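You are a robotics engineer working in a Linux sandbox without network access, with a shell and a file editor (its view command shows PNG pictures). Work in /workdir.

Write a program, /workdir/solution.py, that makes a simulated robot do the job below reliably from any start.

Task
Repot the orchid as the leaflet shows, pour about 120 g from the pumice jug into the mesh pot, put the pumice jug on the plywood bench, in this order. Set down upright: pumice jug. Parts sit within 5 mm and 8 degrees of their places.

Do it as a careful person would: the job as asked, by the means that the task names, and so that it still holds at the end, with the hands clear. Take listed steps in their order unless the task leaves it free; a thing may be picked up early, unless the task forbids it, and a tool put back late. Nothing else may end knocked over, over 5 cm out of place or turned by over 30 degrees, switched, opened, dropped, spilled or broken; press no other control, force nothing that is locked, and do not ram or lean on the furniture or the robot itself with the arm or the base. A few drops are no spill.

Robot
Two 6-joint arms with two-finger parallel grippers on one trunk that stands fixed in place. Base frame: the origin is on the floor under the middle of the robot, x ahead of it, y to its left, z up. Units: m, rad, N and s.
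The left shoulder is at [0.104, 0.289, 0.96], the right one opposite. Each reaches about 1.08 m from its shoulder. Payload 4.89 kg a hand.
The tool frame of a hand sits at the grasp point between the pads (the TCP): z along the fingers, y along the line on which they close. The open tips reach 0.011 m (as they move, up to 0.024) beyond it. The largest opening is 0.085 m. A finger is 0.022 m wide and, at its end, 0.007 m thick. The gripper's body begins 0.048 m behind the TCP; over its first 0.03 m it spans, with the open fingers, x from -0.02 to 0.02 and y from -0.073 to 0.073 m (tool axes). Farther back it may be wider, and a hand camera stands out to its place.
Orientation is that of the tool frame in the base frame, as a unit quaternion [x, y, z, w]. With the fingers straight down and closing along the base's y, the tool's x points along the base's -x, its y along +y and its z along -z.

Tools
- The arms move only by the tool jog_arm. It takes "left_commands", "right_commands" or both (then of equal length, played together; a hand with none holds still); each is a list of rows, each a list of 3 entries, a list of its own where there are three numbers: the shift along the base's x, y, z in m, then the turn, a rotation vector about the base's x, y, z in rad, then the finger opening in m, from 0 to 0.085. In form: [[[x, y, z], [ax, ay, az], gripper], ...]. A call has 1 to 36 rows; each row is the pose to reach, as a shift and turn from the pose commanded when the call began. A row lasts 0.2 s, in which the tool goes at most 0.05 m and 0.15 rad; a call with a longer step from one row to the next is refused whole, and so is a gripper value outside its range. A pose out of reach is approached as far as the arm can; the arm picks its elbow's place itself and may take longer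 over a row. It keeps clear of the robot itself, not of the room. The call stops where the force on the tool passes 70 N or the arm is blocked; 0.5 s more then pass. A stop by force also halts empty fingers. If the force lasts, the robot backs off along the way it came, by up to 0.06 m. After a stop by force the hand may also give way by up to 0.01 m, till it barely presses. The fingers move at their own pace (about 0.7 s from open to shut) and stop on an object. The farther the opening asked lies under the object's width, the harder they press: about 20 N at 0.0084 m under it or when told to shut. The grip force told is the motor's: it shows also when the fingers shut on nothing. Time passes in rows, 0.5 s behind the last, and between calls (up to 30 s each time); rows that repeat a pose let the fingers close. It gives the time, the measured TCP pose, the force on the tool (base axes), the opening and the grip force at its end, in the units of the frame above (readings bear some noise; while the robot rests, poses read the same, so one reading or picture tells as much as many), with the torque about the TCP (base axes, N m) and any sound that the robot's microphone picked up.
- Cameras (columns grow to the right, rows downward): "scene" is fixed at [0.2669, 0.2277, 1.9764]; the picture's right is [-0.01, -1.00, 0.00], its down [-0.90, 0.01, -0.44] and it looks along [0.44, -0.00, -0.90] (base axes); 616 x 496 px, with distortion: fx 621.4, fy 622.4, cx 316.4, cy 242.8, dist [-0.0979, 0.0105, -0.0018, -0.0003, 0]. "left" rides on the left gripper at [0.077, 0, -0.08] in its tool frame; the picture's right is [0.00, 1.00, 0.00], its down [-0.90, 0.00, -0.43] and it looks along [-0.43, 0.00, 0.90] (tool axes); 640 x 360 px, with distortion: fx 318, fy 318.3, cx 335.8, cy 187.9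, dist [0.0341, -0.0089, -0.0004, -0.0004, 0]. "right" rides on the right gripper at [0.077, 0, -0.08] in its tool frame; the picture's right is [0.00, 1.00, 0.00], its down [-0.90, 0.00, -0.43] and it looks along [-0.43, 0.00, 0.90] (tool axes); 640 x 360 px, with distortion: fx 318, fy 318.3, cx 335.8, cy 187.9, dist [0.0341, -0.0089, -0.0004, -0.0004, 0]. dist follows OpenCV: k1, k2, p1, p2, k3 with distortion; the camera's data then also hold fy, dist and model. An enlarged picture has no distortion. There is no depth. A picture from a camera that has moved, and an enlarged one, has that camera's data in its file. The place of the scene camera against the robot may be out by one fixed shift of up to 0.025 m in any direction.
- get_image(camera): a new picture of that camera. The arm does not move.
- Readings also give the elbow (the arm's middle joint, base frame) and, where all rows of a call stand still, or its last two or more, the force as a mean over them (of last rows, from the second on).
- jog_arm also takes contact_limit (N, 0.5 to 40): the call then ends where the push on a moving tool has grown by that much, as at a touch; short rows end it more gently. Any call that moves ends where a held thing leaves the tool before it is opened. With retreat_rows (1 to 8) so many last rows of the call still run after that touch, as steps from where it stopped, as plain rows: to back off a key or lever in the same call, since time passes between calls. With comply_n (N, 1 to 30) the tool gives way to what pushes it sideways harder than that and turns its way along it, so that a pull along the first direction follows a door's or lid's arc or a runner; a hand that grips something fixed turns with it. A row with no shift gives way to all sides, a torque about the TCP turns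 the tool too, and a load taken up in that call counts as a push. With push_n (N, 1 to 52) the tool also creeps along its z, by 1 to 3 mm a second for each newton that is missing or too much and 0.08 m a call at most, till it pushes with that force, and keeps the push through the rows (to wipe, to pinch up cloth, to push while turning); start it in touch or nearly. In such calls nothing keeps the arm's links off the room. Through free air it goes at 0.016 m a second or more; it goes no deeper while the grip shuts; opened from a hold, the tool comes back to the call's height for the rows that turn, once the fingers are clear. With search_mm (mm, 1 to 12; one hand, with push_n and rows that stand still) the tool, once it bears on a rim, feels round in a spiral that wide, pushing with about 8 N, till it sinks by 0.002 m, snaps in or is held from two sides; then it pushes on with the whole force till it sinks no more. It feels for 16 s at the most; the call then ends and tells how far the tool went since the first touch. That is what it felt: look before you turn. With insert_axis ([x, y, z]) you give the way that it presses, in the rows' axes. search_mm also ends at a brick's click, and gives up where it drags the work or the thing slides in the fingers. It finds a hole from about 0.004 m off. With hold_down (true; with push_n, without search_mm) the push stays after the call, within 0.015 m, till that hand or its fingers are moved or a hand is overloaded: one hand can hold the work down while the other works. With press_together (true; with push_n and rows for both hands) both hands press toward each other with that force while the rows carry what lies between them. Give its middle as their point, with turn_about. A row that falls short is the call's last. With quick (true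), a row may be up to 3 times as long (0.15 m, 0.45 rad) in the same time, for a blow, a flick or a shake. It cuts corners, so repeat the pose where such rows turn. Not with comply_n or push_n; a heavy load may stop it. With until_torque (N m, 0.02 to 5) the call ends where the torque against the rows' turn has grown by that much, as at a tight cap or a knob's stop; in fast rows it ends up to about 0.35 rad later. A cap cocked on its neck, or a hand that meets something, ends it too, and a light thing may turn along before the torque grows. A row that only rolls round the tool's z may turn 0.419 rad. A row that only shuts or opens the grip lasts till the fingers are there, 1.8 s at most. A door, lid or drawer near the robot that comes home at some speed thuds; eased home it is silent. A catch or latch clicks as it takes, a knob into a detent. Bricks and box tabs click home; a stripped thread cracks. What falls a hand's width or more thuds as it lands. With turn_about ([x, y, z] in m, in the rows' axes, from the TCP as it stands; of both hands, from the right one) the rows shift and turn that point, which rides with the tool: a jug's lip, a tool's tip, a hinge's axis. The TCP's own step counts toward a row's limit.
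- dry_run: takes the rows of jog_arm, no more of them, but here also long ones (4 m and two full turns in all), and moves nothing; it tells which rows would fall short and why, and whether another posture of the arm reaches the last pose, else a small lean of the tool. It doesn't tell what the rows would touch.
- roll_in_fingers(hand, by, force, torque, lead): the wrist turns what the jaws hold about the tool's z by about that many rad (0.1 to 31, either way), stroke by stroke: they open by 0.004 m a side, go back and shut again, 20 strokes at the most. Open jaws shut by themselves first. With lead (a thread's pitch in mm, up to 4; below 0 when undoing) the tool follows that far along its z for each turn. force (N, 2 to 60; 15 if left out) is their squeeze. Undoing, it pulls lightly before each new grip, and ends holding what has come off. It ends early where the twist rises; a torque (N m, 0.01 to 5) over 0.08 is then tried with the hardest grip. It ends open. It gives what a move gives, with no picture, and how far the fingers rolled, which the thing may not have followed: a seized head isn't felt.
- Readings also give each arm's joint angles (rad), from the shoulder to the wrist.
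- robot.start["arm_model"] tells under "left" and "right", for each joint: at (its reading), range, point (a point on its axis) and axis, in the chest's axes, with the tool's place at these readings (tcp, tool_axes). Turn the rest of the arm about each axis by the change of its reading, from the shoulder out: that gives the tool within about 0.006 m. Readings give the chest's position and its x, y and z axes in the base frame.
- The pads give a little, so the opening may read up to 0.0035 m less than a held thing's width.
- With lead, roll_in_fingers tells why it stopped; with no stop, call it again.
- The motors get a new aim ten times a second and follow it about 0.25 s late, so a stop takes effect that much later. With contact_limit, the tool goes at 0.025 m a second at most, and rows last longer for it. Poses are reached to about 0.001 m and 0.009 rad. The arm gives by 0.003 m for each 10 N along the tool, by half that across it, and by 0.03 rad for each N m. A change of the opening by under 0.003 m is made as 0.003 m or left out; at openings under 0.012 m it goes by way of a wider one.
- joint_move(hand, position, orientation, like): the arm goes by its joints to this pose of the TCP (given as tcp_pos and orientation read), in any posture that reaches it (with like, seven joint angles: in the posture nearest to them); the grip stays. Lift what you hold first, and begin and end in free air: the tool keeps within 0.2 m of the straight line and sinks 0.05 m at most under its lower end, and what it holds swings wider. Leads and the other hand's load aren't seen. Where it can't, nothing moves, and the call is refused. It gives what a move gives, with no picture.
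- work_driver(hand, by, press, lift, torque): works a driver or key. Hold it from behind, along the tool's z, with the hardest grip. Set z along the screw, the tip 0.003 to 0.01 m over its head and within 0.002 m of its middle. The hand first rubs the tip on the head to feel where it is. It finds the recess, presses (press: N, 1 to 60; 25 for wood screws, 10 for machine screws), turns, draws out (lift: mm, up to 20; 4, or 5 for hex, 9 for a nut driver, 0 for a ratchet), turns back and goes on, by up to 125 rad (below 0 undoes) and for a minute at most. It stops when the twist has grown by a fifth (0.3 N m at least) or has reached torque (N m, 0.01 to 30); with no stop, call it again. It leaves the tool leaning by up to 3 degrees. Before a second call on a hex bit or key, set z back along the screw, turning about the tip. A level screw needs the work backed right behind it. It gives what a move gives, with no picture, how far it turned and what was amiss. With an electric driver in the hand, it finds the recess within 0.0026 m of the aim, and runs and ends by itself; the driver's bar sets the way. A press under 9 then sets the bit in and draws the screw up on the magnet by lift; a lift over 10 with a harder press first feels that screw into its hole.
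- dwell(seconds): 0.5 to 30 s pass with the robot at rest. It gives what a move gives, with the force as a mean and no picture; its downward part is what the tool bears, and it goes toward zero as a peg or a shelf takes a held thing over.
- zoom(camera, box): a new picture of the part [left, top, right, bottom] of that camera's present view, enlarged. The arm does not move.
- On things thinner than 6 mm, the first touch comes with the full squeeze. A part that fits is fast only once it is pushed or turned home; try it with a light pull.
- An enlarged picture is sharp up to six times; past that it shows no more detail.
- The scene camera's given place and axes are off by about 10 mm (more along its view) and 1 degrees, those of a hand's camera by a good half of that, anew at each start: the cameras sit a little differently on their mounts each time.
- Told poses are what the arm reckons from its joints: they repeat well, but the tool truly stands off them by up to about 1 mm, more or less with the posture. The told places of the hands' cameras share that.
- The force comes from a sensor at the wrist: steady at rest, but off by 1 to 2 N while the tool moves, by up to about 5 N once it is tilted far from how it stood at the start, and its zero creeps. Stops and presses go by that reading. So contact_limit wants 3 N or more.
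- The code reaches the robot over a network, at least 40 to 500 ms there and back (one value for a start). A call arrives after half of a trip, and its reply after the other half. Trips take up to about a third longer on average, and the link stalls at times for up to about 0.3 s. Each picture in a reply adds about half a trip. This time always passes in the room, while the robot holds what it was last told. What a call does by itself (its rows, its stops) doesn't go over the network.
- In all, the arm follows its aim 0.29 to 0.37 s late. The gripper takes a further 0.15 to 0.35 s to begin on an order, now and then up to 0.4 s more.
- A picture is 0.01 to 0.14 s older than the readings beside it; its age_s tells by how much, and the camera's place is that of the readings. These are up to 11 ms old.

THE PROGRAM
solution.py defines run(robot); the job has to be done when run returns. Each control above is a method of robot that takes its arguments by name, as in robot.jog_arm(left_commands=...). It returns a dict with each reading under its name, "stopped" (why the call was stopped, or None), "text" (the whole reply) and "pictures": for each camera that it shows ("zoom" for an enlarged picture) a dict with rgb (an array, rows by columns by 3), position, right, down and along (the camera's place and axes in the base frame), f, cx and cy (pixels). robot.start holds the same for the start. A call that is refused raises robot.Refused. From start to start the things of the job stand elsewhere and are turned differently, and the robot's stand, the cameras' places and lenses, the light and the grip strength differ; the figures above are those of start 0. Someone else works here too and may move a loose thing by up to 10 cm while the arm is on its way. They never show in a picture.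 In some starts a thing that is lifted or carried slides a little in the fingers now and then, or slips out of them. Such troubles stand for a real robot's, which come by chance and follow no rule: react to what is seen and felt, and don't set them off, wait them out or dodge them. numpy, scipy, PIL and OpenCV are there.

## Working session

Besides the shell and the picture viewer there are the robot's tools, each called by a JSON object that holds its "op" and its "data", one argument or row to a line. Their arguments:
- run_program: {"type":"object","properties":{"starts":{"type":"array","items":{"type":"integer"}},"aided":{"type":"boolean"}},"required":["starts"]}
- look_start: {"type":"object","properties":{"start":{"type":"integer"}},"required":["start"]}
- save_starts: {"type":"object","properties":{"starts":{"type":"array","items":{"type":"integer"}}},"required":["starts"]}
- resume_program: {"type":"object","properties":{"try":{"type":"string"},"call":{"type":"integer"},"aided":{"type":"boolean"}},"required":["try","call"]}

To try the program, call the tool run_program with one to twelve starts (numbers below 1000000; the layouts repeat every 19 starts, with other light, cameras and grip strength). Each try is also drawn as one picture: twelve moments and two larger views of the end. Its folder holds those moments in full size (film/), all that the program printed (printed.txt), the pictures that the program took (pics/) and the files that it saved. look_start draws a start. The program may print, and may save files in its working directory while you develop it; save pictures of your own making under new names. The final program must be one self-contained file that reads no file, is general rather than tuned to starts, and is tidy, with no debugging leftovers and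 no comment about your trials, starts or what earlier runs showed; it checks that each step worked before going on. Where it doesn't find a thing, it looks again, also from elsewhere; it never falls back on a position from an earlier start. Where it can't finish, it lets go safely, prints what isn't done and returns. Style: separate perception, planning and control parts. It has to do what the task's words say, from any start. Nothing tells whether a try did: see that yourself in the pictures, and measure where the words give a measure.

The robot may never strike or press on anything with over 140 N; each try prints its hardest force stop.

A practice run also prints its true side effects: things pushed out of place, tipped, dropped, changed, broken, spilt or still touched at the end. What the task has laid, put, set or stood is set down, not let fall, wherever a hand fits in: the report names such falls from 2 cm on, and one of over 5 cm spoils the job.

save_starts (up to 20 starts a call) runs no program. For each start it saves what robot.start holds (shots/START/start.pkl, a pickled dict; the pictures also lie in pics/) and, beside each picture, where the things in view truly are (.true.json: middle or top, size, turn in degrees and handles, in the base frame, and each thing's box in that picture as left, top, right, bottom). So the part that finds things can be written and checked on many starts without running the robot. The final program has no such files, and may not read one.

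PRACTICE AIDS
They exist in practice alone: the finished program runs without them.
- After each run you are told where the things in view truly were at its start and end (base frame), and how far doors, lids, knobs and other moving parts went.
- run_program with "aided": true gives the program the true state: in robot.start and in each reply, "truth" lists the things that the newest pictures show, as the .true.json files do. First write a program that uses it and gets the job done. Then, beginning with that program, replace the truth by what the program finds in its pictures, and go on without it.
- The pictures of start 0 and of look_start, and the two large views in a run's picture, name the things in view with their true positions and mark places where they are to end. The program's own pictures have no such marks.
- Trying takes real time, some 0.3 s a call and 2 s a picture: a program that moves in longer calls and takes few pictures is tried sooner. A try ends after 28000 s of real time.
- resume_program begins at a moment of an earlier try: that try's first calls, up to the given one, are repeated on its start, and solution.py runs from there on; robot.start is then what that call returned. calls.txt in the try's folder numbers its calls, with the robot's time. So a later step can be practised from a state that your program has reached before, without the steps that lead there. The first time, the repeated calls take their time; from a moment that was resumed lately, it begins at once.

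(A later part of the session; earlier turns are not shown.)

```bash
cd /workdir; cat src/d_planning.py; cat dev/lib1.py; cat dev/t_kin.py
```

```text
# ======================================================================================
# Planning
# ======================================================================================

FAR = 0.03
TRUNK = 0.2


@lru_cache(maxsize=None)
def hand_spheres(opening):
    """Rows of (x, y, z, radius) in the tool frame that cover the gripper and its camera."""
    half = opening / 2
    tip = np.sqrt(0.057 ** 2 - (half - 0.005) ** 2) - 0.0328
    swing = 0.8 * (1 - opening / 0.085) - 0.12
    knuckle = (0.0306 + 0.0317 * np.cos(swing), -0.0835 + 0.0317 * np.sin(swing))
    joint = (half + 0.0255, tip - 0.051)
    bars = (((half + 0.0035, tip - 0.0035), (half + 0.0035, tip - 0.0035), 0.0075, 0.0035),
            ((half + 0.0035, tip - 0.0035), (half + 0.0035, tip - 0.0035), 0.0, 0.0035),
            ((half + 0.0055, tip - 0.012), (half + 0.0065, tip - 0.036), 0.005, 0.0055),
            ((half + 0.015, tip - 0.046), joint, 0.007, 0.007),
            (joint, knuckle, 0.007, 0.007),
            ((half + 0.0075, tip - 0.0445), (0.0132, -0.0775), 0.013, 0.0065))
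    rows = {(x, side * y, z, radius) for start, end, offset, radius in bars
            for y, z in line(start, end, 0.013) for x in (offset, -offset) for side in (1, -1)}
    body = [(0, y, -0.068, 0.02) for y in (-0.015, 0.015)]
    body += [(0, 0, -z, 0.041) for z in np.arange(0.1, 0.22, 0.025)]
    body += [(0.083, 0, -0.092, 0.021), (0.052, 0, -0.1, 0.016), (-0.044, 0, -0.095, 0.021)]
    return np.array(sorted(rows) + body)


class Kinematics:
    """Closed-form postures of one arm, elbow up; the right arm mirrors the left."""

    def __init__(self, start, side):
        model = start["arm_model"][side]
        point, axis = np.array(model["point"]), np.array(model["axis"])
        self.base = np.array(start["chest position"]) + point[0]
        self.mirror = np.array([1, 1 if side == "left" else -1, 1])
        self.limits = np.delete(np.array(model["range"]), 2, axis=0)
        across = axis[1]
        self.upper, self.lower = (norm(np.cross(point[b] - point[a], across))
                                  for a, b in ((1, 3), (3, 4)))
        self.offset = abs((point[5] - point[0]) @ across)
        self.wrist = abs((point[6] - point[4]) @ axis[5])
        self.hand = abs((np.array(model["tcp"]) - point[5]) @ axis[6])

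    def solve(self, poses):
        """Joint angles, spare reach (negative: none) and spheres on the arm, for each pose."""
        tool_x, tool_z = poses[..., :3, 0] * self.mirror, poses[..., :3, 2] * self.mirror
        centre = (spot(poses) - self.base) * self.mirror - self.hand * tool_z
        aside = np.clip(self.offset / norm(centre[..., :2], axis=-1), 0, 1)
        swing = np.arctan2(centre[..., 1], centre[..., 0]) + np.arcsin(aside)
        out = np.stack([np.cos(swing), np.sin(swing), 0 * swing], -1)
        across = np.cross(Z, out)
        dot = lambda a, b: np.sum(a * b, -1)
        pitch = np.arctan2(dot(tool_z, out), -tool_z[..., 2])
        link = out * np.cos(pitch)[..., None] + Z * np.sin(pitch)[..., None]
        wrist = centre - self.wrist * link + self.offset * across
        span = norm(wrist, axis=-1)
        bend = np.arccos(np.clip((span ** 2 - self.upper ** 2 - self.lower ** 2)
                                 / (2 * self.upper * self.lower), -1, 1))
        raised = np.arctan2(dot(wrist, out), wrist[..., 2]) - np.arctan2(
            self.lower * np.sin(bend), self.upper + self.lower * np.cos(bend))
        side = np.arcsin(np.clip(dot(tool_z, across), -1, 1))
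        roll = np.arctan2(dot(np.cross(link, tool_x), tool_z), -dot(link, tool_x))
        joints = np.stack([-swing, raised, bend, raised + bend + pitch, np.pi / 2 + side, roll], -1)
        slack = np.minimum(joints - self.limits[:, 0], self.limits[:, 1] - joints).min(-1)
        spare = np.min([self.upper + self.lower - 0.008 - span, (slack - 0.05) / 5,
                        (1.15 - abs(side)) / 5], axis=0)
        elbow = self.upper * (out * np.sin(raised)[..., None] + Z * np.cos(raised)[..., None])
        balls = [centre + 0.015 * link, centre - self.wrist * link,
                 wrist - self.offset / 2 * across, wrist]
        balls += [wrist + part * (elbow - wrist) for part in (0.15, 0.3, 0.45, 0.6, 0.8, 1)]
        return joints, spare, np.stack(balls, -2) * self.mirror + self.base


class Space:
    """What stands in the way: surface points, the bench top and the robot's own body."""

    def __init__(self, arm, bench, clouds):
        self.arm, self.bench = arm, bench
        self.tree = cKDTree(np.vstack(clouds))

    def gaps(self, points, radii, bench=True):
        gap = self.tree.query(points, distance_upper_bound=FAR + np.max(radii))[0] - radii
        if bench:
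            below = np.maximum(points[..., 2] - self.bench[2], 0)
            before = np.maximum(self.bench[0] - points[..., 0], 0)
            gap = np.minimum(gap, np.hypot(below, before) - radii)
        return np.minimum(gap.min(-1), FAR)

    def clearance(self, poses, opening, load=None):
        """Least distance of the hand, the arm and a load from everything else, for each pose."""
        hand = hand_spheres(opening)
        points, arm = apply(poses, hand[:, :3]), self.arm.solve(poses)[2]
        gap = np.minimum(self.gaps(points, hand[:, 3]), self.gaps(arm, 0.06))
        bulk = points[..., -10:, None, :] - arm[..., None, 4:8, :]
        gap = np.minimum(gap, norm(bulk, axis=-1).min((-1, -2)) - 0.095)
        gap = np.minimum(gap, norm(arm[..., :4, :2], axis=-1).min(-1) - TRUNK - 0.06)
        if load is not None:
            gap = np.minimum(gap, self.gaps(apply(poses, load), 0.004))
        return gap

    def strain(self, paths):
        """Cost of reaching along each path: infinite where the arm cannot follow it."""
        joints, spare, _ = self.arm.solve(paths)
        jump = abs(np.diff(joints, axis=-2)).max((-1, -2), initial=0)
        least = spare.min(-1)
        return np.where((least < 0) | (jump > 1), np.inf, np.maximum(0, 1 - least / 0.03) ** 2)

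    def price(self, paths, opening, least=0.001):
        """Cost of short ways close to things: their strain, and more the tighter they are."""
        cost = self.strain(paths)
        able = np.isfinite(cost)
        if able.any():
            gap = self.clearance(paths[able], opening).min(-1)
            cost[able] += np.where(gap < least, np.inf, 4 * np.maximum(0, 1 - gap / 0.015) ** 2)
        return cost

    def attitude(self, pose):
        """A tool orientation as its swing from straight down and its yaw, unwound as the wrist is."""
        axis = np.cross(-Z, pose[:3, 2])
        swing = axis / max(norm(axis), 1e-9) * np.arccos(np.clip(-pose[2, 2], -1, 1))
        facing = bearing(spot(pose) - self.arm.base)
        middle = facing + np.degrees(self.arm.solve(pose)[0][5]) * self.arm.mirror[1]
        return np.r_[swing, middle + wrap(yaw_of(rigid(rotvec=-swing) @ pose @ DOWN) - middle)]

    def path(self, stops, attitudes, pivot):
        """Poses that take the pivot, a point in the tool frame, straight from stop to stop."""
        rows = np.c_[stops, attitudes]
        scale = np.array([0.015] * 3 + [0.08] * 3 + [4.5])
        rows = np.vstack([np.linspace(a, b, 1 + max(1, int(norm((b - a) / scale))), endpoint=False)
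                          for a, b in zip(rows, rows[1:])] + [rows[-1]])
        poses = np.tile(np.eye(4), (len(rows), 1, 1))
        poses[:, :3, :3] = (Rotation.from_rotvec(rows[:, 3:6]) * Rotation.from_rotvec(
            np.radians(rows[:, 6:]) * Z)).as_matrix() @ DOWN[:3, :3]
        poses[:, :3, 3] = rows[:, :3] - poses[:, :3, :3] @ pivot
        return poses

    def route(self, start, end, opening, load=None, pivot=np.zeros(3)):
        """The cheapest of a family of paths that go up, across and down; None if all are blocked."""
        a, b = apply(start, pivot), apply(end, pivot)
        first, last = self.attitude(start), self.attitude(end)
        ends = self.clearance(np.array([start, end]), opening, load)
        options = []
        for rise, pull, share in product((0, 0.03, 0.06, 0.1, 0.15, 0.2, 0.27), (0, 0.05, 0.12, 0.22),
                                         (0, 0.4)):
            top = max(a[2], b[2]) + rise
            over = [np.r_[p[:2], top] - pull * toward(bearing(p - self.arm.base)) for p in (a, b)]
            stops = np.array([a, *over, b])
            options.append((norm(np.diff(stops, axis=0), axis=1).sum() + 0.1 * share, share, stops))
        options.append((norm(b - a), 0, np.array([a, a, b, b])))
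        best, cheapest = None, np.inf
        for length, share, stops in sorted(options, key=lambda option: option[0]):
            if length >= cheapest:
                break
            poses = self.path(stops, [first + (last - first) * part
                                      for part in (0, share, 1 - share, 1)], pivot)
            if not np.isfinite(self.strain(poses)):
                continue
            away = [norm(spot(poses) - spot(pose), axis=1) for pose in (start, end)]
            wish = np.min([np.full(len(poses), FAR)] + [gap + way / 2 for gap, way in zip(ends, away)], 0)
            gap = self.clearance(poses, opening, load)
            cost = length + 40 * np.maximum(0, wish - gap).max()
            if (gap > np.minimum(wish - 0.002, 0.008)).all() and cost < cheapest:
                best, cheapest = poses, cost
        return best


@dataclass
class Transfer:
    """Tool poses for moving a thing: in to the grip, up, down into its place, and away."""
    grasp: Grasp
    goal: np.ndarray
    approach: np.ndarray
    lift: np.ndarray
    entry: np.ndarray
    retreat: np.ndarray


def upward(pose, height, lean, base):
    """Poses of a thing that rises from pose, leaning more and more toward the arm's base."""
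    axis = np.cross(Z, toward(bearing(base - spot(pose))))
    return np.array([at(spot(pose) + height * part * Z)
                     @ turn(axis, lean[0] + (lean[1] - lean[0]) * part) @ at(-spot(pose)) @ pose
                     for part in np.linspace(0, 1, 7)])


def plan_end(space, around, part, grasps, pose, height, opening):
    """For each grasp of a thing at pose: the cost, the hand's way out and its way up with the thing.

    around is the space with the thing itself in it, which the open fingers have to miss."""
    tools = np.array([grasp.tool for grasp in grasps])
    backs = np.array([[at(grasp.back * part) for part in np.linspace(0, 1, 5)] for grasp in grasps])
    best = np.full(len(grasps), np.inf)
    outs, ups = np.zeros((len(grasps), 5, 4, 4)), np.zeros((len(grasps), 7, 4, 4))
    for lean in part.leans:
        rising = upward(pose, height, lean, space.arm.base)
        out, up = rising[0] @ backs @ tools[:, None], rising[None] @ tools[:, None]
        cost = space.price(out, opening) + space.price(up, part.held[1]) + sum(lean) / 8
        able = np.isfinite(cost)
        if able.any():
            cost[able] += np.where(around.clearance(out[able], opening).min(-1) < -0.003, np.inf, 0)
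        better = cost < best
        best[better], outs[better], ups[better] = cost[better], out[better], up[better]
    return best, outs, ups


def plan_transfers(space, part, pose, goals, grasps, lift, entry):
    """Ways to move a thing to one of the (pose, cost) goals, the cheapest first."""
    def around(where):
        return Space(space.arm, space.bench, [apply(where, part.surface)])

    taking, approaches, lifts = plan_end(space, around(pose), part, grasps, pose, lift, part.opening)
    taking += [grasp.cost for grasp in grasps]
    able = [k for k in np.argsort(taking) if np.isfinite(taking[k])]
    found = []
    for goal, extra in goals if able else ():
        placing, retreats, entries = plan_end(space, around(goal), part, [grasps[k] for k in able],
                                              goal, entry, part.release)
        found += [(taking[k] + cost + extra,
                   Transfer(grasps[k], goal, approaches[k][::-1], lifts[k], down[::-1], out))
                  for k, cost, out, down in zip(able, placing, retreats, entries) if np.isfinite(cost)]
    return [transfer for _, transfer in sorted(found, key=lambda pair: pair[0])]


def load_points(part, held):
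    """A sparse cover of a held thing, in the tool frame."""
    _, first = np.unique(np.round(part.surface / 0.012), axis=0, return_index=True)
    return apply(held, part.surface[first])

import numpy as np, cv2, pickle, time
from scipy.spatial.transform import Rotation as Rot
np.set_printoptions(precision=4, suppress=True, linewidth=200)
DOWN = np.array([[-1.,0,0],[0,1,0],[0,0,-1]])
def Rz(d): return Rot.from_euler('z', d, degrees=True).as_matrix()
def Ry(d): return Rot.from_euler('y', d, degrees=True).as_matrix()
def Rx(d): return Rot.from_euler('x', d, degrees=True).as_matrix()
def u(a): return np.array([np.cos(np.radians(a)), np.sin(np.radians(a)), 0])
Z = np.array([0,0,1.])
def rv(R): return Rot.from_matrix(R).as_rotvec()
def ex(v): return Rot.from_rotvec(v).as_matrix()
class A:
    def __init__(s, robot, h='left'):
        s.r=robot; s.h=h; s.last=robot.start; s.g=min(.085,s.last[h+'_grip_width']); s.aim=s.pose()
        if s.last[h+'_finger_force']>5: s.g=0
    def pose(s): return np.array(s.last[s.h+'_tcp_pos']), Rot.from_quat(s.last[s.h+'_orientation']).as_matrix()
    def jog(s, poses, **kw):
        for i in range(0,len(poses),36):
            ch=poses[i:i+36]; p0,R0=s.aim
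            s.last=s.r.jog_arm(**{s.h+'_commands':[[(p-p0).tolist(),rv(R@R0.T).tolist(),float(s.g)] for p,R in ch]},**kw); s.aim=ch[-1]
            if s.last['stopped'] or np.linalg.norm(s.pose()[0]-s.aim[0])>0.006:
                print('STOP',s.last['stopped'] and s.last['stopped'][:60],s.pose()[0],s.aim[0]); s.aim=s.pose(); return False
        return True
    def go(s,p,R=None,g=None,step=.045,turn=.14,hold=1,**kw):
        if g is not None: s.g=g
        p0,R0=s.aim; R=R0 if R is None else R; p=np.array(p,float); w=rv(R@R0.T)
        n=max(1,int(np.ceil(max(np.linalg.norm(p-p0)/step,np.linalg.norm(w)/turn))))
        return s.jog([(p0+(p-p0)*k/n,ex(w*k/n)@R0) for k in range(1,n+1)]+[(p,R)]*hold,**kw)
    def grip(s,g): s.g=g; s.jog([s.aim]*3)
    def F(s,t=1):
        s.last=s.r.dwell(seconds=t); return np.array(s.last[s.h+'_mean force'])
    def truth(s,name):
        for cam in ('scene','left'):
            for t in s.r.get_image(camera=cam)['truth']:
                if t['name']==name: return t
    def shot(s,name,P,half,cam='scene'):
        c=s.r.get_image(camera=cam)['pictures'][cam]
        d=np.array(P)-c['position']; z=d@c['along']; x=c['cx']+c['f']*(d@c['right'])/z; y=c['cy']+c['f']*(d@c['down'])/z
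        H,W=c['rgb'].shape[:2]; hh=min(max(half*c['f']/z,H/12),H/2); hw=hh*W/H; x=np.clip(x,hw,W-hw); y=np.clip(y,hh,H-hh)
        cv2.imwrite(name+'.png',s.r.zoom(camera=cam,box=[int(x-hw),int(y-hh),int(x+hw),int(y+hh)])['pictures']['zoom']['rgb'][...,::-1])
def look(P, eye, up):
    al=np.array(P,float)-eye; al/=np.linalg.norm(al); dn=-np.array(up,float); dn-=al*(dn@al); dn/=np.linalg.norm(dn); rt=np.cross(dn,al)
    a=np.radians(25.6); M=np.column_stack([[0,1,0],[-np.cos(a),0,-np.sin(a)],[-np.sin(a),0,np.cos(a)]])
    R=np.column_stack([rt,dn,al])@M.T
    return np.array(eye)-R@[0.077,0,-0.08], R
import pickle,sys
exec(open('/workdir/src/a_geometry.py').read()+open('/workdir/src/b_kit.py').read()+open('/workdir/src/d_planning.py').read())
np.set_printoptions(precision=3,suppress=True,linewidth=200)
st=pickle.load(open('/workdir/shots/10/start.pkl','rb'))
def P(p,q): T=np.eye(4); T[:3,:3]=Rotation.from_quat(q).as_matrix(); T[:3,3]=p; return T
L=Kinematics(st,'left'); R=Kinematics(st,'right'); print(L.upper,L.lower,L.offset,L.wrist,L.hand)
print(L.solve(P([0.7195,0.2111,1.0029],[0.001,0.976,0,-0.216]))[:2],[0.098, 0.77, 0.805, 1.14, 1.531, 0.087])
print(L.solve(P([0.6151, 0.0242, 0.8247],[0.149, 0.805, -0.103, 0.565]))[:2],[0.45, 0.97, 2.016, 4.21, 1.651, 0.026])
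print(L.solve(P([0.6879, 0.1333, 0.9073],[0.001, 0.895, 0.0, -0.445]))[:2],[0.182, 1.346, 0.026, 0.456, 1.428, 0.108])
print(R.solve(P([0.45, -0.4498, 1.2],[0,1,0,0]))[:2],[-0.426, -0.281, 1.663, 1.382, 1.571, -0.426])
print(len(hand_spheres(0.02)),[(p.name,len(p.surface),len(p.grasps)) for p in (COVER,RISER,MESH,CONE,ORCHID,CANE,GAUGE,TAG,JUG)])
S=Space(L,[.5,0,.74],[np.zeros((1,3))])
for yaw in (0,90,170,-170,-150): T=at([.7,.1,1],yaw)@DOWN; print(yaw,L.solve(T)[0][5],S.attitude(T))
```

```bash
cd /workdir; cat dev/lay.py dev/vis0.py dev/ba1.py dev/gauge0.py; cat shots/10/pics/*scene*.true.json | head -c 3500; ls shots/10/pics
```

```text
import json,glob
def layout(s):
    T={}
    for f in glob.glob(f'/workdir/shots/{s}/pics/*.true.json'):
        for t in json.load(open(f))['things']: T[t['name']]=t
    return T
if __name__=='__main__':
  for s in range(8,19):
    T=layout(s)
    C=None
    if 'plywood bench' in T: b=T['plywood bench']['top']; C=(round(b[0]-.08,3),round(b[1]+.34,3))
    o=[f'{s:2d} C{C}']
    for n,k in (('pot riser','ris'),('mesh pot','mesh'),('air cone','cone'),('potbound orchid','orch'),('pumice jug','jug'),('water level gauge','gau')):
        if n in T: o.append(f"{k} {T[n]['centre'][0]:.2f},{T[n]['centre'][1]:.2f},{T[n]['yaw']:.0f}")
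        else: o.append(k+' -')
    print(' | '.join(o))
import numpy as np, cv2, pickle
from scipy.spatial.transform import Rotation as Rot
from scipy.optimize import least_squares
from scipy.ndimage import map_coordinates
np.set_printoptions(precision=4, suppress=True, linewidth=200)
class View:
    def __init__(s, d, rgb, mount=None):
        s.rgb=rgb; s.p0=np.array(d['position'],float)
        U,_,Vt=np.linalg.svd(np.column_stack([d['right'],d['down'],d['along']])); s.R0=U@Vt
        s.f=np.array([d['f'],d.get('fy',d['f'])]); s.c=np.array([d['cx'],d['cy']]); s.dist=np.array(d.get('dist',[0]*5),float)
        s.d=d; s.set(np.zeros(6) if mount is None else mount)
    def set(s, m):
        s.p=s.p0+s.R0@m[:3]; s.R=s.R0@Rot.from_rotvec(m[3:]).as_matrix(); return s
    def project(s,P):
        q=(np.asarray(P,float)-s.p)@s.R; x=q[...,0]/q[...,2]; y=q[...,1]/q[...,2]
        k1,k2,p1,p2,k3=s.dist; r2=x*x+y*y; g=1+r2*(k1+r2*(k2+r2*k3))
        return np.stack([x*g+2*p1*x*y+p2*(r2+2*x*x), y*g+p1*(r2+2*y*y)+2*p2*x*y],-1)*s.f+s.c
    def ray(s,uv):
        K=np.array([[s.f[0],0,s.c[0]],[0,s.f[1],s.c[1]],[0,0,1]])
        xy=cv2.undistortPoints(np.array(uv,float).reshape(-1,1,2),K,s.dist).reshape(-1,2)
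        d=np.c_[xy,np.ones(len(xy))]@s.R.T
        return (d/np.linalg.norm(d,axis=1,keepdims=True)).reshape(np.shape(uv)[:-1]+(3,))
    def onz(s,uv,z):
        d=s.ray(uv); return s.p+d*((z-s.p[2])/d[...,2])[...,None]
    def plane(s,o,ex,ey,half,res):
        a=np.arange(-half[0],half[0]+res/2,res); b=np.arange(-half[1],half[1]+res/2,res)
        P=np.array(o)+a[None,:,None]*np.array(ex)+b[:,None,None]*np.array(ey)
        uv=s.project(P).astype(np.float32)
        return cv2.remap(s.rgb,uv[...,0],uv[...,1],cv2.INTER_CUBIC)
def load(n,m=None):
    return View(pickle.load(open(n+'.pkl','rb')), cv2.imread(n+'.png')[...,::-1].copy(), m)
def grid(im,half,res,step=0.01):
    im=np.ascontiguousarray(im[...,::-1]); ov=im.copy(); H,W=im.shape[:2]
    for k in range(-50,51):
        x=int(round((k*step+half[0])/res)); y=int(round((k*step+half[1])/res)); col=(0,0,255) if k==0 else (255,255,0) if k%5==0 else (255,255,255)
        cv2.line(ov,(x,0),(x,H),col,1); cv2.line(ov,(0,y),(W,y),col,1)
    return cv2.addWeighted(im,0.7,ov,0.3,0)
def tri(views,uvs):
    A=np.zeros((3,3)); b=np.zeros(3)
    for v,uv in zip(views,uvs):
        d=v.ray(np.array(uv,float)); M=np.eye(3)-np.outer(d,d); A+=M; b+=M@v.p
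    return np.linalg.solve(A,b)
def edges(v,P,T,pol,reach):
    uv=v.project(P); t=v.project(P+T*1e-4)-uv; t/=np.linalg.norm(t,axis=1,keepdims=True); n=np.c_[t[:,1],-t[:,0]]
    L=max(2.5,reach*v.f[0]/np.mean((P-v.p)@v.R[:,2])); s=np.arange(-L-1,L+1.01,0.5)
    if not hasattr(v,'sm'): v.sm=cv2.GaussianBlur(v.rgb.astype(np.float32),(0,0),0.8)
    prof=0
    for a in (-2,-1,0,1,2):
        q=(uv[:,None]+n[:,None]*s[None,:,None]+a*t[:,None]).astype(np.float32)
        prof=prof+cv2.remap(v.sm,q[...,0],q[...,1],cv2.INTER_CUBIC,borderMode=cv2.BORDER_REPLICATE)/5
    g=prof[:,2:]-prof[:,:-2]; s=s[1:-1]
    e=np.where(pol[:,None]==0,np.linalg.norm(g,axis=2)/1.7,pol[:,None]*g.mean(2))
    k=np.argmax(e[:,1:-1],1)+1; i=np.arange(len(P)); a,b,c=e[i,k-1],e[i,k],e[i,k+1]
    H,W=v.rgb.shape[:2]
    ok=(b>=a)&(b>=c)&(b>3)&(uv[:,0]>4)&(uv[:,0]<W-5)&(uv[:,1]>4)&(uv[:,1]<H-5)
    off=s[k]+0.25*(a-c)/np.minimum(a-2*b+c,-1e-6)
    return uv+n*off[:,None],n,ok
def circ(x,y,z,r,n=90):
    a=np.linspace(0,2*np.pi,n,endpoint=False)
    return np.c_[x+r*np.cos(a),y+r*np.sin(a),np.full(n,z)],np.c_[-np.sin(a),np.cos(a),0*a]
def rect(x,y,z,ang,a,b,n=10):
    u=np.array([np.cos(ang),np.sin(ang),0]); w=np.array([-u[1],u[0],0]); c=np.array([x,y,z]); s=np.linspace(-.8,.8,n)[:,None]
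    return np.r_[c+u*a+w*b*s,c+w*b-u*a*s,c-u*a-w*b*s,c-w*b+u*a*s],np.repeat([w,-u,-w,u],n,0)
import sys; sys.path[:0]=['/workdir/dev','/workdir']
from vis0 import *
d='runs/004_start10/'
P=dict(rx=.616,ry=.078,rz=.76,rR=.047,rr=.043,rh=.008,mx=.823,my=.034,mz=.845,mR=.0657,mr=.0597,cx=.78,cy=.211,cz=.856,cR=.0745,
 t1r=.047,t1a=np.pi,t1z=.845,t1R=.0074,t1i=.0048,t2r=.047,t2a=np.pi/3,t2z=.845,t2R=.0098,t2i=.0075,sr=.047,sa=-np.pi/3,sz=.845,sA=.0045,sB=.0135,sa2=.0025,sb2=.011,fz=.746,fr=.05)
names=list(P); x=np.r_[np.load('/tmp/m10.npy'),list(P.values())]
def model(x):
    p=type('o',(),dict(zip(names,x[6:])))
    def at(r,a): return p.mx+r*np.cos(a),p.my+r*np.sin(a)
    M=dict(riser=[(circ(p.rx,p.ry,p.rz,p.rR),0),(circ(p.rx,p.ry,p.rz,p.rr),1),(circ(p.rx,p.ry,p.rz,p.rh,30),-1)],
     cover=[(circ(p.cx,p.cy,p.cz,p.cR),0),(circ(p.cx,p.cy,p.fz,p.fr),0)],
     mesh=[(circ(p.mx,p.my,p.mz,p.mR),0),(circ(p.mx,p.my,p.mz,p.mr),1),(circ(*at(p.t1r,p.t1a),p.t1z,p.t1R,30),-1),(circ(*at(p.t1r,p.t1a),p.t1z,p.t1i,30),1),
       (circ(*at(p.t2r,p.t2a),p.t2z,p.t2R,30),-1),(circ(*at(p.t2r,p.t2a),p.t2z,p.t2i,30),1),(rect(*at(p.sr,p.sa),p.sz,p.sa,p.sA,p.sB),-1),(rect(*at(p.sr,p.sa),p.sz,p.sa,p.sa2,p.sb2),1)])
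    return {k:(np.concatenate([c[0][0] for c in v]),np.concatenate([c[0][1] for c in v]),np.concatenate([np.full(len(c[0][0]),-c[1]) for c in v])) for k,v in M.items()}
V=[(nm,load(d+f'cal{k}_{nm}')) for k in range(8) for nm in ('riser','mesh','cover')]
for reach in (.002,.0015,.001,.001):
    M=model(x); E=[edges(v.set(x[:6]),*M[nm],reach) for nm,v in V]
    def res(x,split=False):
        M=model(x); o=[(np.sum((v.set(x[:6]).project(M[nm][0])-e[0])*e[1],1)*np.mean((M[nm][0]-v.p)@v.R[:,2])/v.f[0]*1000)[e[2]] for (nm,v),e in zip(V,E)]
        return o if split else np.concatenate(o)
    x=least_squares(res,x,loss='cauchy',f_scale=0.3,x_scale=0.001).x
    print(x[:6]*1000,np.median(abs(res(x))),len(res(x)))
print({n:round(float(v*1000),2) for n,v in zip(names,x[6:])})
print([round(float(np.median(abs(r))),2) for r in res(x,True)])
np.save('/tmp/m10b.npy',x[:6])
import sys; sys.path[:0]=['/workdir/dev','/workdir']
from vis0 import *
import time
def rimfit(v,P):
    res=0.0005; im=cv2.GaussianBlur(v.plane(P,[1,0,0],[0,1,0],(0.06,0.06),res).astype(np.float32),(0,0),1.0)
    gx=cv2.Sobel(im,cv2.CV_32F,1,0)/8; gy=cv2.Sobel(im,cv2.CV_32F,0,1)/8
    best=None; a=np.linspace(0,2*np.pi,72,endpoint=False)
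    n=im.shape[0]//2
    for r in np.arange(0.040,0.0441,0.0005):
        S=0
        for t in a:
          for k in (1,39/42):
            x=int(round(n+k*r/res*np.cos(t))); y=int(round(n+k*r/res*np.sin(t))); m=28
            g=gx[y-m:y+m+1,x-m:x+m+1]*np.cos(t)+gy[y-m:y+m+1,x-m:x+m+1]*np.sin(t)
            S=S+np.minimum(np.linalg.norm(g,axis=2),3)
        k=np.unravel_index(S.argmax(),S.shape)
        if best is None or S.max()>best[0]: best=(S.max(),r,(k[1]-m)*res,(k[0]-m)*res)
    c=P+[best[2],best[3],0]; c=v.p+(c-v.p)*0.042/best[1]
    for reach in (0.0015,0.001):
        two=lambda x:[np.concatenate(z) for z in zip(circ(*x,0.042),circ(*x,0.039))]
        Pp,T=two(c); e=edges(v,Pp,T,np.zeros(180),reach)
        o=least_squares(lambda x:np.sum((v.project(two(x)[0])-e[0])*e[1],1)[e[2]],c,loss='cauchy',f_scale=0.5,x_scale=0.001); c=o.x
    return c,np.median(abs(o.fun))
def level(V,Cs):
    res=0.0006; a=np.arange(-0.036,0.0361,res); X,Y=np.meshgrid(a,a); hs=np.arange(-0.125,-0.02,0.001); cost=[]
    G=[cv2.cvtColor(v.rgb,cv2.COLOR_RGB2GRAY).astype(np.float32) for v in V]
    G=[np.log(cv2.GaussianBlur(g,(0,0),1.0)+10) for g in G]; G=[g-cv2.GaussianBlur(g,(0,0),8) for g in G]
    for h in hs:
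        ims=[]
        for v,c,g in zip(V,Cs,G):
            uv=v.project(np.dstack([X,Y,X*0+h])+c).astype(np.float32); ims.append(cv2.remap(g,uv[...,0],uv[...,1],cv2.INTER_LINEAR))
        ims=np.array(ims); m=ims.mean(0); B=lambda z:cv2.GaussianBlur(z,(0,0),4)
        cost.append(B(ims.var(0))/(B(m*m)-B(m)**2+1e-4))
    cost=np.array(cost); H=hs[cost.argmin(0)]; M=np.hypot(X,Y)<0.033
    return H,M,cost.min(0)
if __name__=='__main__':
  import glob; ims=[]
  for f in sorted(glob.glob(sys.argv[1]+'/g*.pkl'),key=lambda s:(len(s),s)):
    D=pickle.load(open(f,'rb')); V=[View(c,c['rgb']) for c,P in D]; t=time.time()
    F=[rimfit(v,P) for v,(c,P) in zip(V,D)]; H,M,cm=level(V,[c for c,e in F])
    print(f[-7:],' '.join(str(((c-P)*1000).round(1)) for (c,e),(_,P) in zip(F,D)),'res %.2f'%F[0][1],'h %.1f %.1f'%(125+H[M].mean()*1000,125+np.median(H[M])*1000),'cost %.2f'%np.median(cm[M]),'%.1fs'%(time.time()-t))
    ims.append(cv2.applyColorMap(((H+0.125)*2400*M).clip(0,255).astype(np.uint8),cv2.COLORMAP_JET))
  cv2.imwrite('/tmp/a.png',np.hstack(ims))
{"time_s": 0.0, "things": [{"name": "pot riser", "centre": [0.616, 0.078, 0.75], "size": [0.094, 0.094, 0.02], "yaw": -89.0, "tilt": 0, "foot_top_z": [0.74, 0.76], "box": [252, 312, 307, 356]}, {"name": "mesh pot", "centre": [0.823, 0.034, 0.793], "size": [0.126, 0.123, 0.105], "yaw": 90.0, "tilt": 0, "foot_top_z": [0.74, 0.845], "box": [365, 260, 445, 347]}, {"name": "air cone", "centre": [0.548, 0.402, 0.764], "size": [0.048, 0.048, 0.048], "yaw": -74.0, "tilt": 0, "foot_top_z": [0.74, 0.788], "box": [204, 236, 225, 261]}, {"name": "potbound orchid", "centre": [0.716, 0.42, 0.869], "size": [0.168, 0.056, 0.25], "yaw": -73.0, "tilt": 0, "foot_top_z": [0.744, 0.994], "box": [264, 127, 307, 243]}, {"name": "green cane", "centre": [0.638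, 0.398, 0.846], "size": [0.007, 0.007, 0.2], "yaw": -90.0, "tilt": 2, "foot_top_z": [0.746, 0.946], "box": [248, 164, 254, 237]}, {"name": "water level gauge", "centre": [0.635, 0.351, 0.791], "size": [0.012, 0.012, 0.091], "yaw": -90.0, "tilt": 0, "foot_top_z": [0.746, 0.837], "box": [252, 219, 259, 248]}, {"name": "yellow name tag", "centre": [0.636, 0.301, 0.791], "size": [0.018, 0.002, 0.09], "yaw": -90.0, "tilt": 1, "foot_top_z": [0.746, 0.836], "box": [260, 229, 263, 259]}, {"name": "pumice jug", "centre": [0.627, -0.059, 0.803], "size": [0.123, 0.084, 0.125], "yaw": 73.0, "tilt": 0, "foot_top_z": [0.74, 0.865], "handles": [[0.644, -0.007, 0.811]], "box": [279, 315, 343, 420]}, {"name": "plywood bench", "top": [0.86, -0.129, 0.74], "size": [1.428, 0.69], "yaw": -90.0}]}000_left.json
000_left.png
000_left.true.json
000_right.json
000_right.png
000_right.true.json
000_scene.json
000_scene.png
000_scene.true.json
```

View /workdir/start0/pics/000_scene.png

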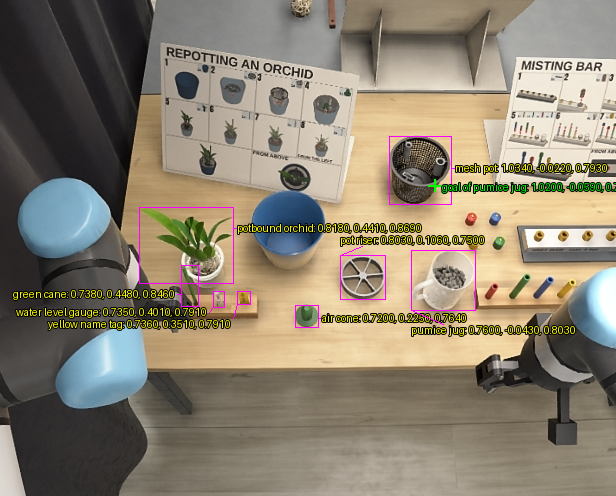

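```bash
cd /workdir; ls runs; for e in 8 9 10 11 12; do echo "--- e$e"; cat dev/e$e.py; done
```

```text
002_start0
003_start10
004_start10
005_start10
006_start10
007_start10
008_start9
009_start11
009_start16
009_start2
009_start3
009_start5
009_start7
009_start8
009_start9
010_start10
011_start10
012_start10
013_start10
014_start10
015_start10
016_start10
017_start10
018_start10
019_start10
020_start10
--- e8
def run(robot):
    d = Dev(robot); L='left'
    def W():
        r=d.upd(robot.dwell(seconds=1)); return r['left_mean force']
    d.go(L,[0.6,0.15,1.1],DOWN)
    def series(tag,rows,n=10):
        F=[]
        for i in range(n):
            d.upd(robot.jog_arm(left_commands=rows)); F.append(W())
        F=np.array(F); print(tag,'z',F[:,2],'sd',F.std(0),'sd diff',np.diff(F,axis=0).std(0))
    z=[0,0,0]
    series('rest',[[z,z,0.025]]*2)
    series('fingers',[[z,z,0.005]]*3+[[z,z,0.025]]*3)
    for a in (0.0005,0.002,0.01,0.045):
        series(f'z{a}',[[[0,0,a],z,0.025],[[0,0,a],z,0.025],[z,z,0.025]])
    series('slow 10mm',[[[0,0,0.001*min(k,20-k)],z,0.025] for k in range(1,21)])
    for a in (0.005,0.03,0.14):
        series(f'r{a}',[[z,[0,a,0],0.025],[z,[0,a,0],0.025],[z,z,0.025]])
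    series('slow r.14',[[z,[0,0.014*min(k,20-k),0],0.025] for k in range(1,21)])
    p0=np.array(d.last['left_tcp_pos'])
    for k in range(6):
        d.upd(robot.jog_arm(left_commands=[[[0.0003,0,0],z,0.025]]*2)); print((np.array(d.last['left_tcp_pos'])-p0)*1000,end=' ')
    for k in range(6):
        d.upd(robot.jog_arm(left_commands=[[[-0.0003,0,0],z,0.025]]*2)); print((np.array(d.last['left_tcp_pos'])-p0)*1000,end=' ')
    print(p0)
--- e9
def run(robot):
    d = Dev(robot); L='left'
    def W(s=1.5):
        r=d.upd(robot.dwell(seconds=s)); return r['left_mean force'][2]
    J=np.array([0.666,0.005,0.74])-0.019*u(159); az=-21; tilt=20
    R=Rz(az)@Ry(-90+tilt)@DOWN
    p=J-u(az)*0.073+Z*0.084
    d.go(L,[0.58,0.05,1.05],Rz(az)@DOWN,g=0.04); d.go(L,p-R[:,2]*0.06+Z*0.1,R,tag='pre'); d.show(L); d.go(L,p-R[:,2]*0.06); d.pic(L,'j0'); d.go(L,p,contact_limit=4,tag='in'); d.show(L)
    def weigh():
        d.go(L,p+Z*0.004); a=W(); d.shut(L,0.02,''); b=W(); print('WEIGHT',b-a); d.see('pumice jug'); d.go(L,p); d.shut(L,0)
    d.shut(L,0); d.pic(L,'j1')
    for k in (0.002,0.004,0.006,0.01): d.go(L,p+Z*k,tag='lift'); d.see('pumice jug')
    weigh(); weigh()
    d.go(L,p+Z*0.15,tag='up'); d.see('pumice jug'); d.pic(L,'j2')
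    # lip in tool frame
    lip=R.T@(J+u(az)*0.042+Z*0.125-p)
    C=np.array([0.78,0.211,0]); Q=C+np.array([-0.03,0,0.885])
    def pose(t,h=0):
        Rt=Ry(t)@Rz(-az)@R; return Q+Z*h-Rt@lip,Rt
    d.go(L,*pose(0,0.13),tag='over')
    d.go(L,*pose(30,0.10)); 
    for t in (45,55,60,65,70,75,80,85,90,95):
        d.go(L,*pose(t,max(0,(70-t)*0.0025)),turn=0.03); f=[W(0.5) for i in range(4)]
        print(t,f,[l for l in d.last['text'].split('\n') if 'sound' in l or 'hear' in l]); d.zoom_at('scene',f'p{t}',Q+Z*0.02,0.11)
    d.pic(L,'j3'); d.show(L)
    d.go(L,*pose(70)); d.go(L,*pose(30,0.1)); d.go(L,*pose(0,0.13)); d.go(L,p+Z*0.15,R); d.go(L,p+Z*0.02); weigh(); d.shut(L,0.04); d.go(L,p-R[:,2]*0.06); d.pic(L,'j4')
    d.go(L,*look(C+Z*0.76,C+np.array([-0.03,0,1.08]),[-1,0,0])); d.pic(L,'j5'); d.zoom_at(L,'j6',C+Z*0.77,0.07)
--- e10
def run(robot):
    d = Dev(robot); L='left'
    def W(s=1):
        r=d.upd(robot.dwell(seconds=s)); return r['left_mean force']
    d.go(L,[0.6,0.15,1.1],DOWN)
    z=[0,0,0]
    def series(tag,dp,dr,n=10,rows=8):
        F=[W()];P=[]
        for i in range(n):
            sg=1 if i<n/2 else -1
            d.upd(robot.jog_arm(left_commands=[[list(np.array(dp)*k*sg),list(np.array(dr)*k*sg),0.025] for k in range(1,rows+1)])); F.append(W()); P.append(d.last['left_tcp_pos'])
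        F=np.array(F); print(tag,'z',F[:,2],'sd diff',np.diff(F,axis=0).std(0),'span',np.ptp(P,axis=0))
    for a in (0.002,0.004,0.006,0.008,0.011): series(f'r{a}',[0.,0,0],[0,a,0.])
    for a in (0.0001,0.0002,0.0003,0.0004,0.0006): series(f'x{a}',[a,0,0.],[0,0,0.])
    F=np.array([W(2) for i in range(100)]); 
    for k in (1,2,5,10,20,40): print(k*2.1,(F[k:]-F[:-k]).std(0),(F[k:]-F[:-k]).mean(0))
--- e11
def run(robot):
    d = Dev(robot); L='left'; d.grip[L]=0
    z=[0,0,0]
    def W(s=1):
        r=d.upd(robot.dwell(seconds=s)); return r['left_mean force'][2]
    def cam():
        c=robot.zoom(camera=L,box=[300,160,407,220])['pictures']['zoom']
        U,_,Vt=np.linalg.svd(np.column_stack([c['right'],c['down'],c['along']])); return np.array(c['position']),U@Vt
    p,R=d.pose(L)
    for i in range(8):
        d.go(L,p+Z*0.004,R); a=W(); ta=d.last['left_wrist_torque']; c0=cam(); pa=d.pose(L)[0]
        d.grip[L]=0.02; d.upd(robot.jog_arm(left_commands=[[z,z,0.02]]*4)); b=W(); c1=cam()
        print('dF',round(b-a,2),'dT',np.array(d.last['left_wrist_torque'])-ta,'dp',(d.pose(L)[0]-pa)*1000,'dcam',(c1[0]-c0[0])*1000,'rot',Rot.from_matrix(c1[1]@c0[1].T).as_rotvec()*1000, d.last['left_joint angles'])
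        t=[t for t in robot.get_image(camera='scene')['truth'] if t['name']=='pumice jug'][0]
        J=np.array(t['centre'])-0.019*u(159); J[2]=0.74; p=J-u(-21)*0.073+Z*0.084
        d.go(L,p,R); d.grip[L]=0; d.upd(robot.jog_arm(left_commands=[[z,z,0]]*4))
    d.go(L,p+Z*0.1,R)
    c0=cam()
    for i in range(8):
        v=np.random.randn(3)*0.01; w=np.random.randn(3)*0.03
        d.upd(robot.jog_arm(left_commands=[[list(v),list(w),0],[list(v),list(w),0],[[0,0,0.005],z,0],[[0,0,0.005],z,0],[z,z,0],[z,z,0],[z,z,0]])); c1=cam()
        print('ret',(c1[0]-c0[0])*1000,Rot.from_matrix(c1[1]@c0[1].T).as_rotvec()*1000)
--- e12
def run(robot):
    d = Dev(robot); L='left'
    z=[0,0,0]
    P=np.array([0.616,0.078,0.76])
    d.go(L,*look(P,P+Z*0.25,[-1,0,0]))
    def cam():
        c=robot.zoom(camera=L,box=[282,158,389,218])['pictures']['zoom']
        U,_,Vt=np.linalg.svd(np.column_stack([c['right'],c['down'],c['along']])); R=U@Vt; q=(P-c['position'])@R
        return np.array([q[0]/q[2],q[1]/q[2]])*250,cv2.cvtColor(c['rgb'],cv2.COLOR_RGB2GRAY).astype(np.float32),c['f']
    for name,dp,dr in (('x',[0.0003,0,0],z),('y',[0,0.0003,0],z),('ry',z,[0,0.002,0])):
        c0=cam(); F0=robot.dwell(seconds=1)['left_mean force']
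        for i in range(9):
            r=robot.jog_arm(left_commands=[[dp,dr,0.025]]*4); c1=cam()
            w=np.eye(2,3,dtype=np.float32); _,w=cv2.findTransformECC(c0[1],c1[1],w,cv2.MOTION_TRANSLATION)
            print(name,'told',(c1[0]-c0[0]).round(2),'seen',(w[:,2]/c1[2]*250).round(2),r['left_tcp_pos'],r['left_joint angles'],r['left_mean force'])
```

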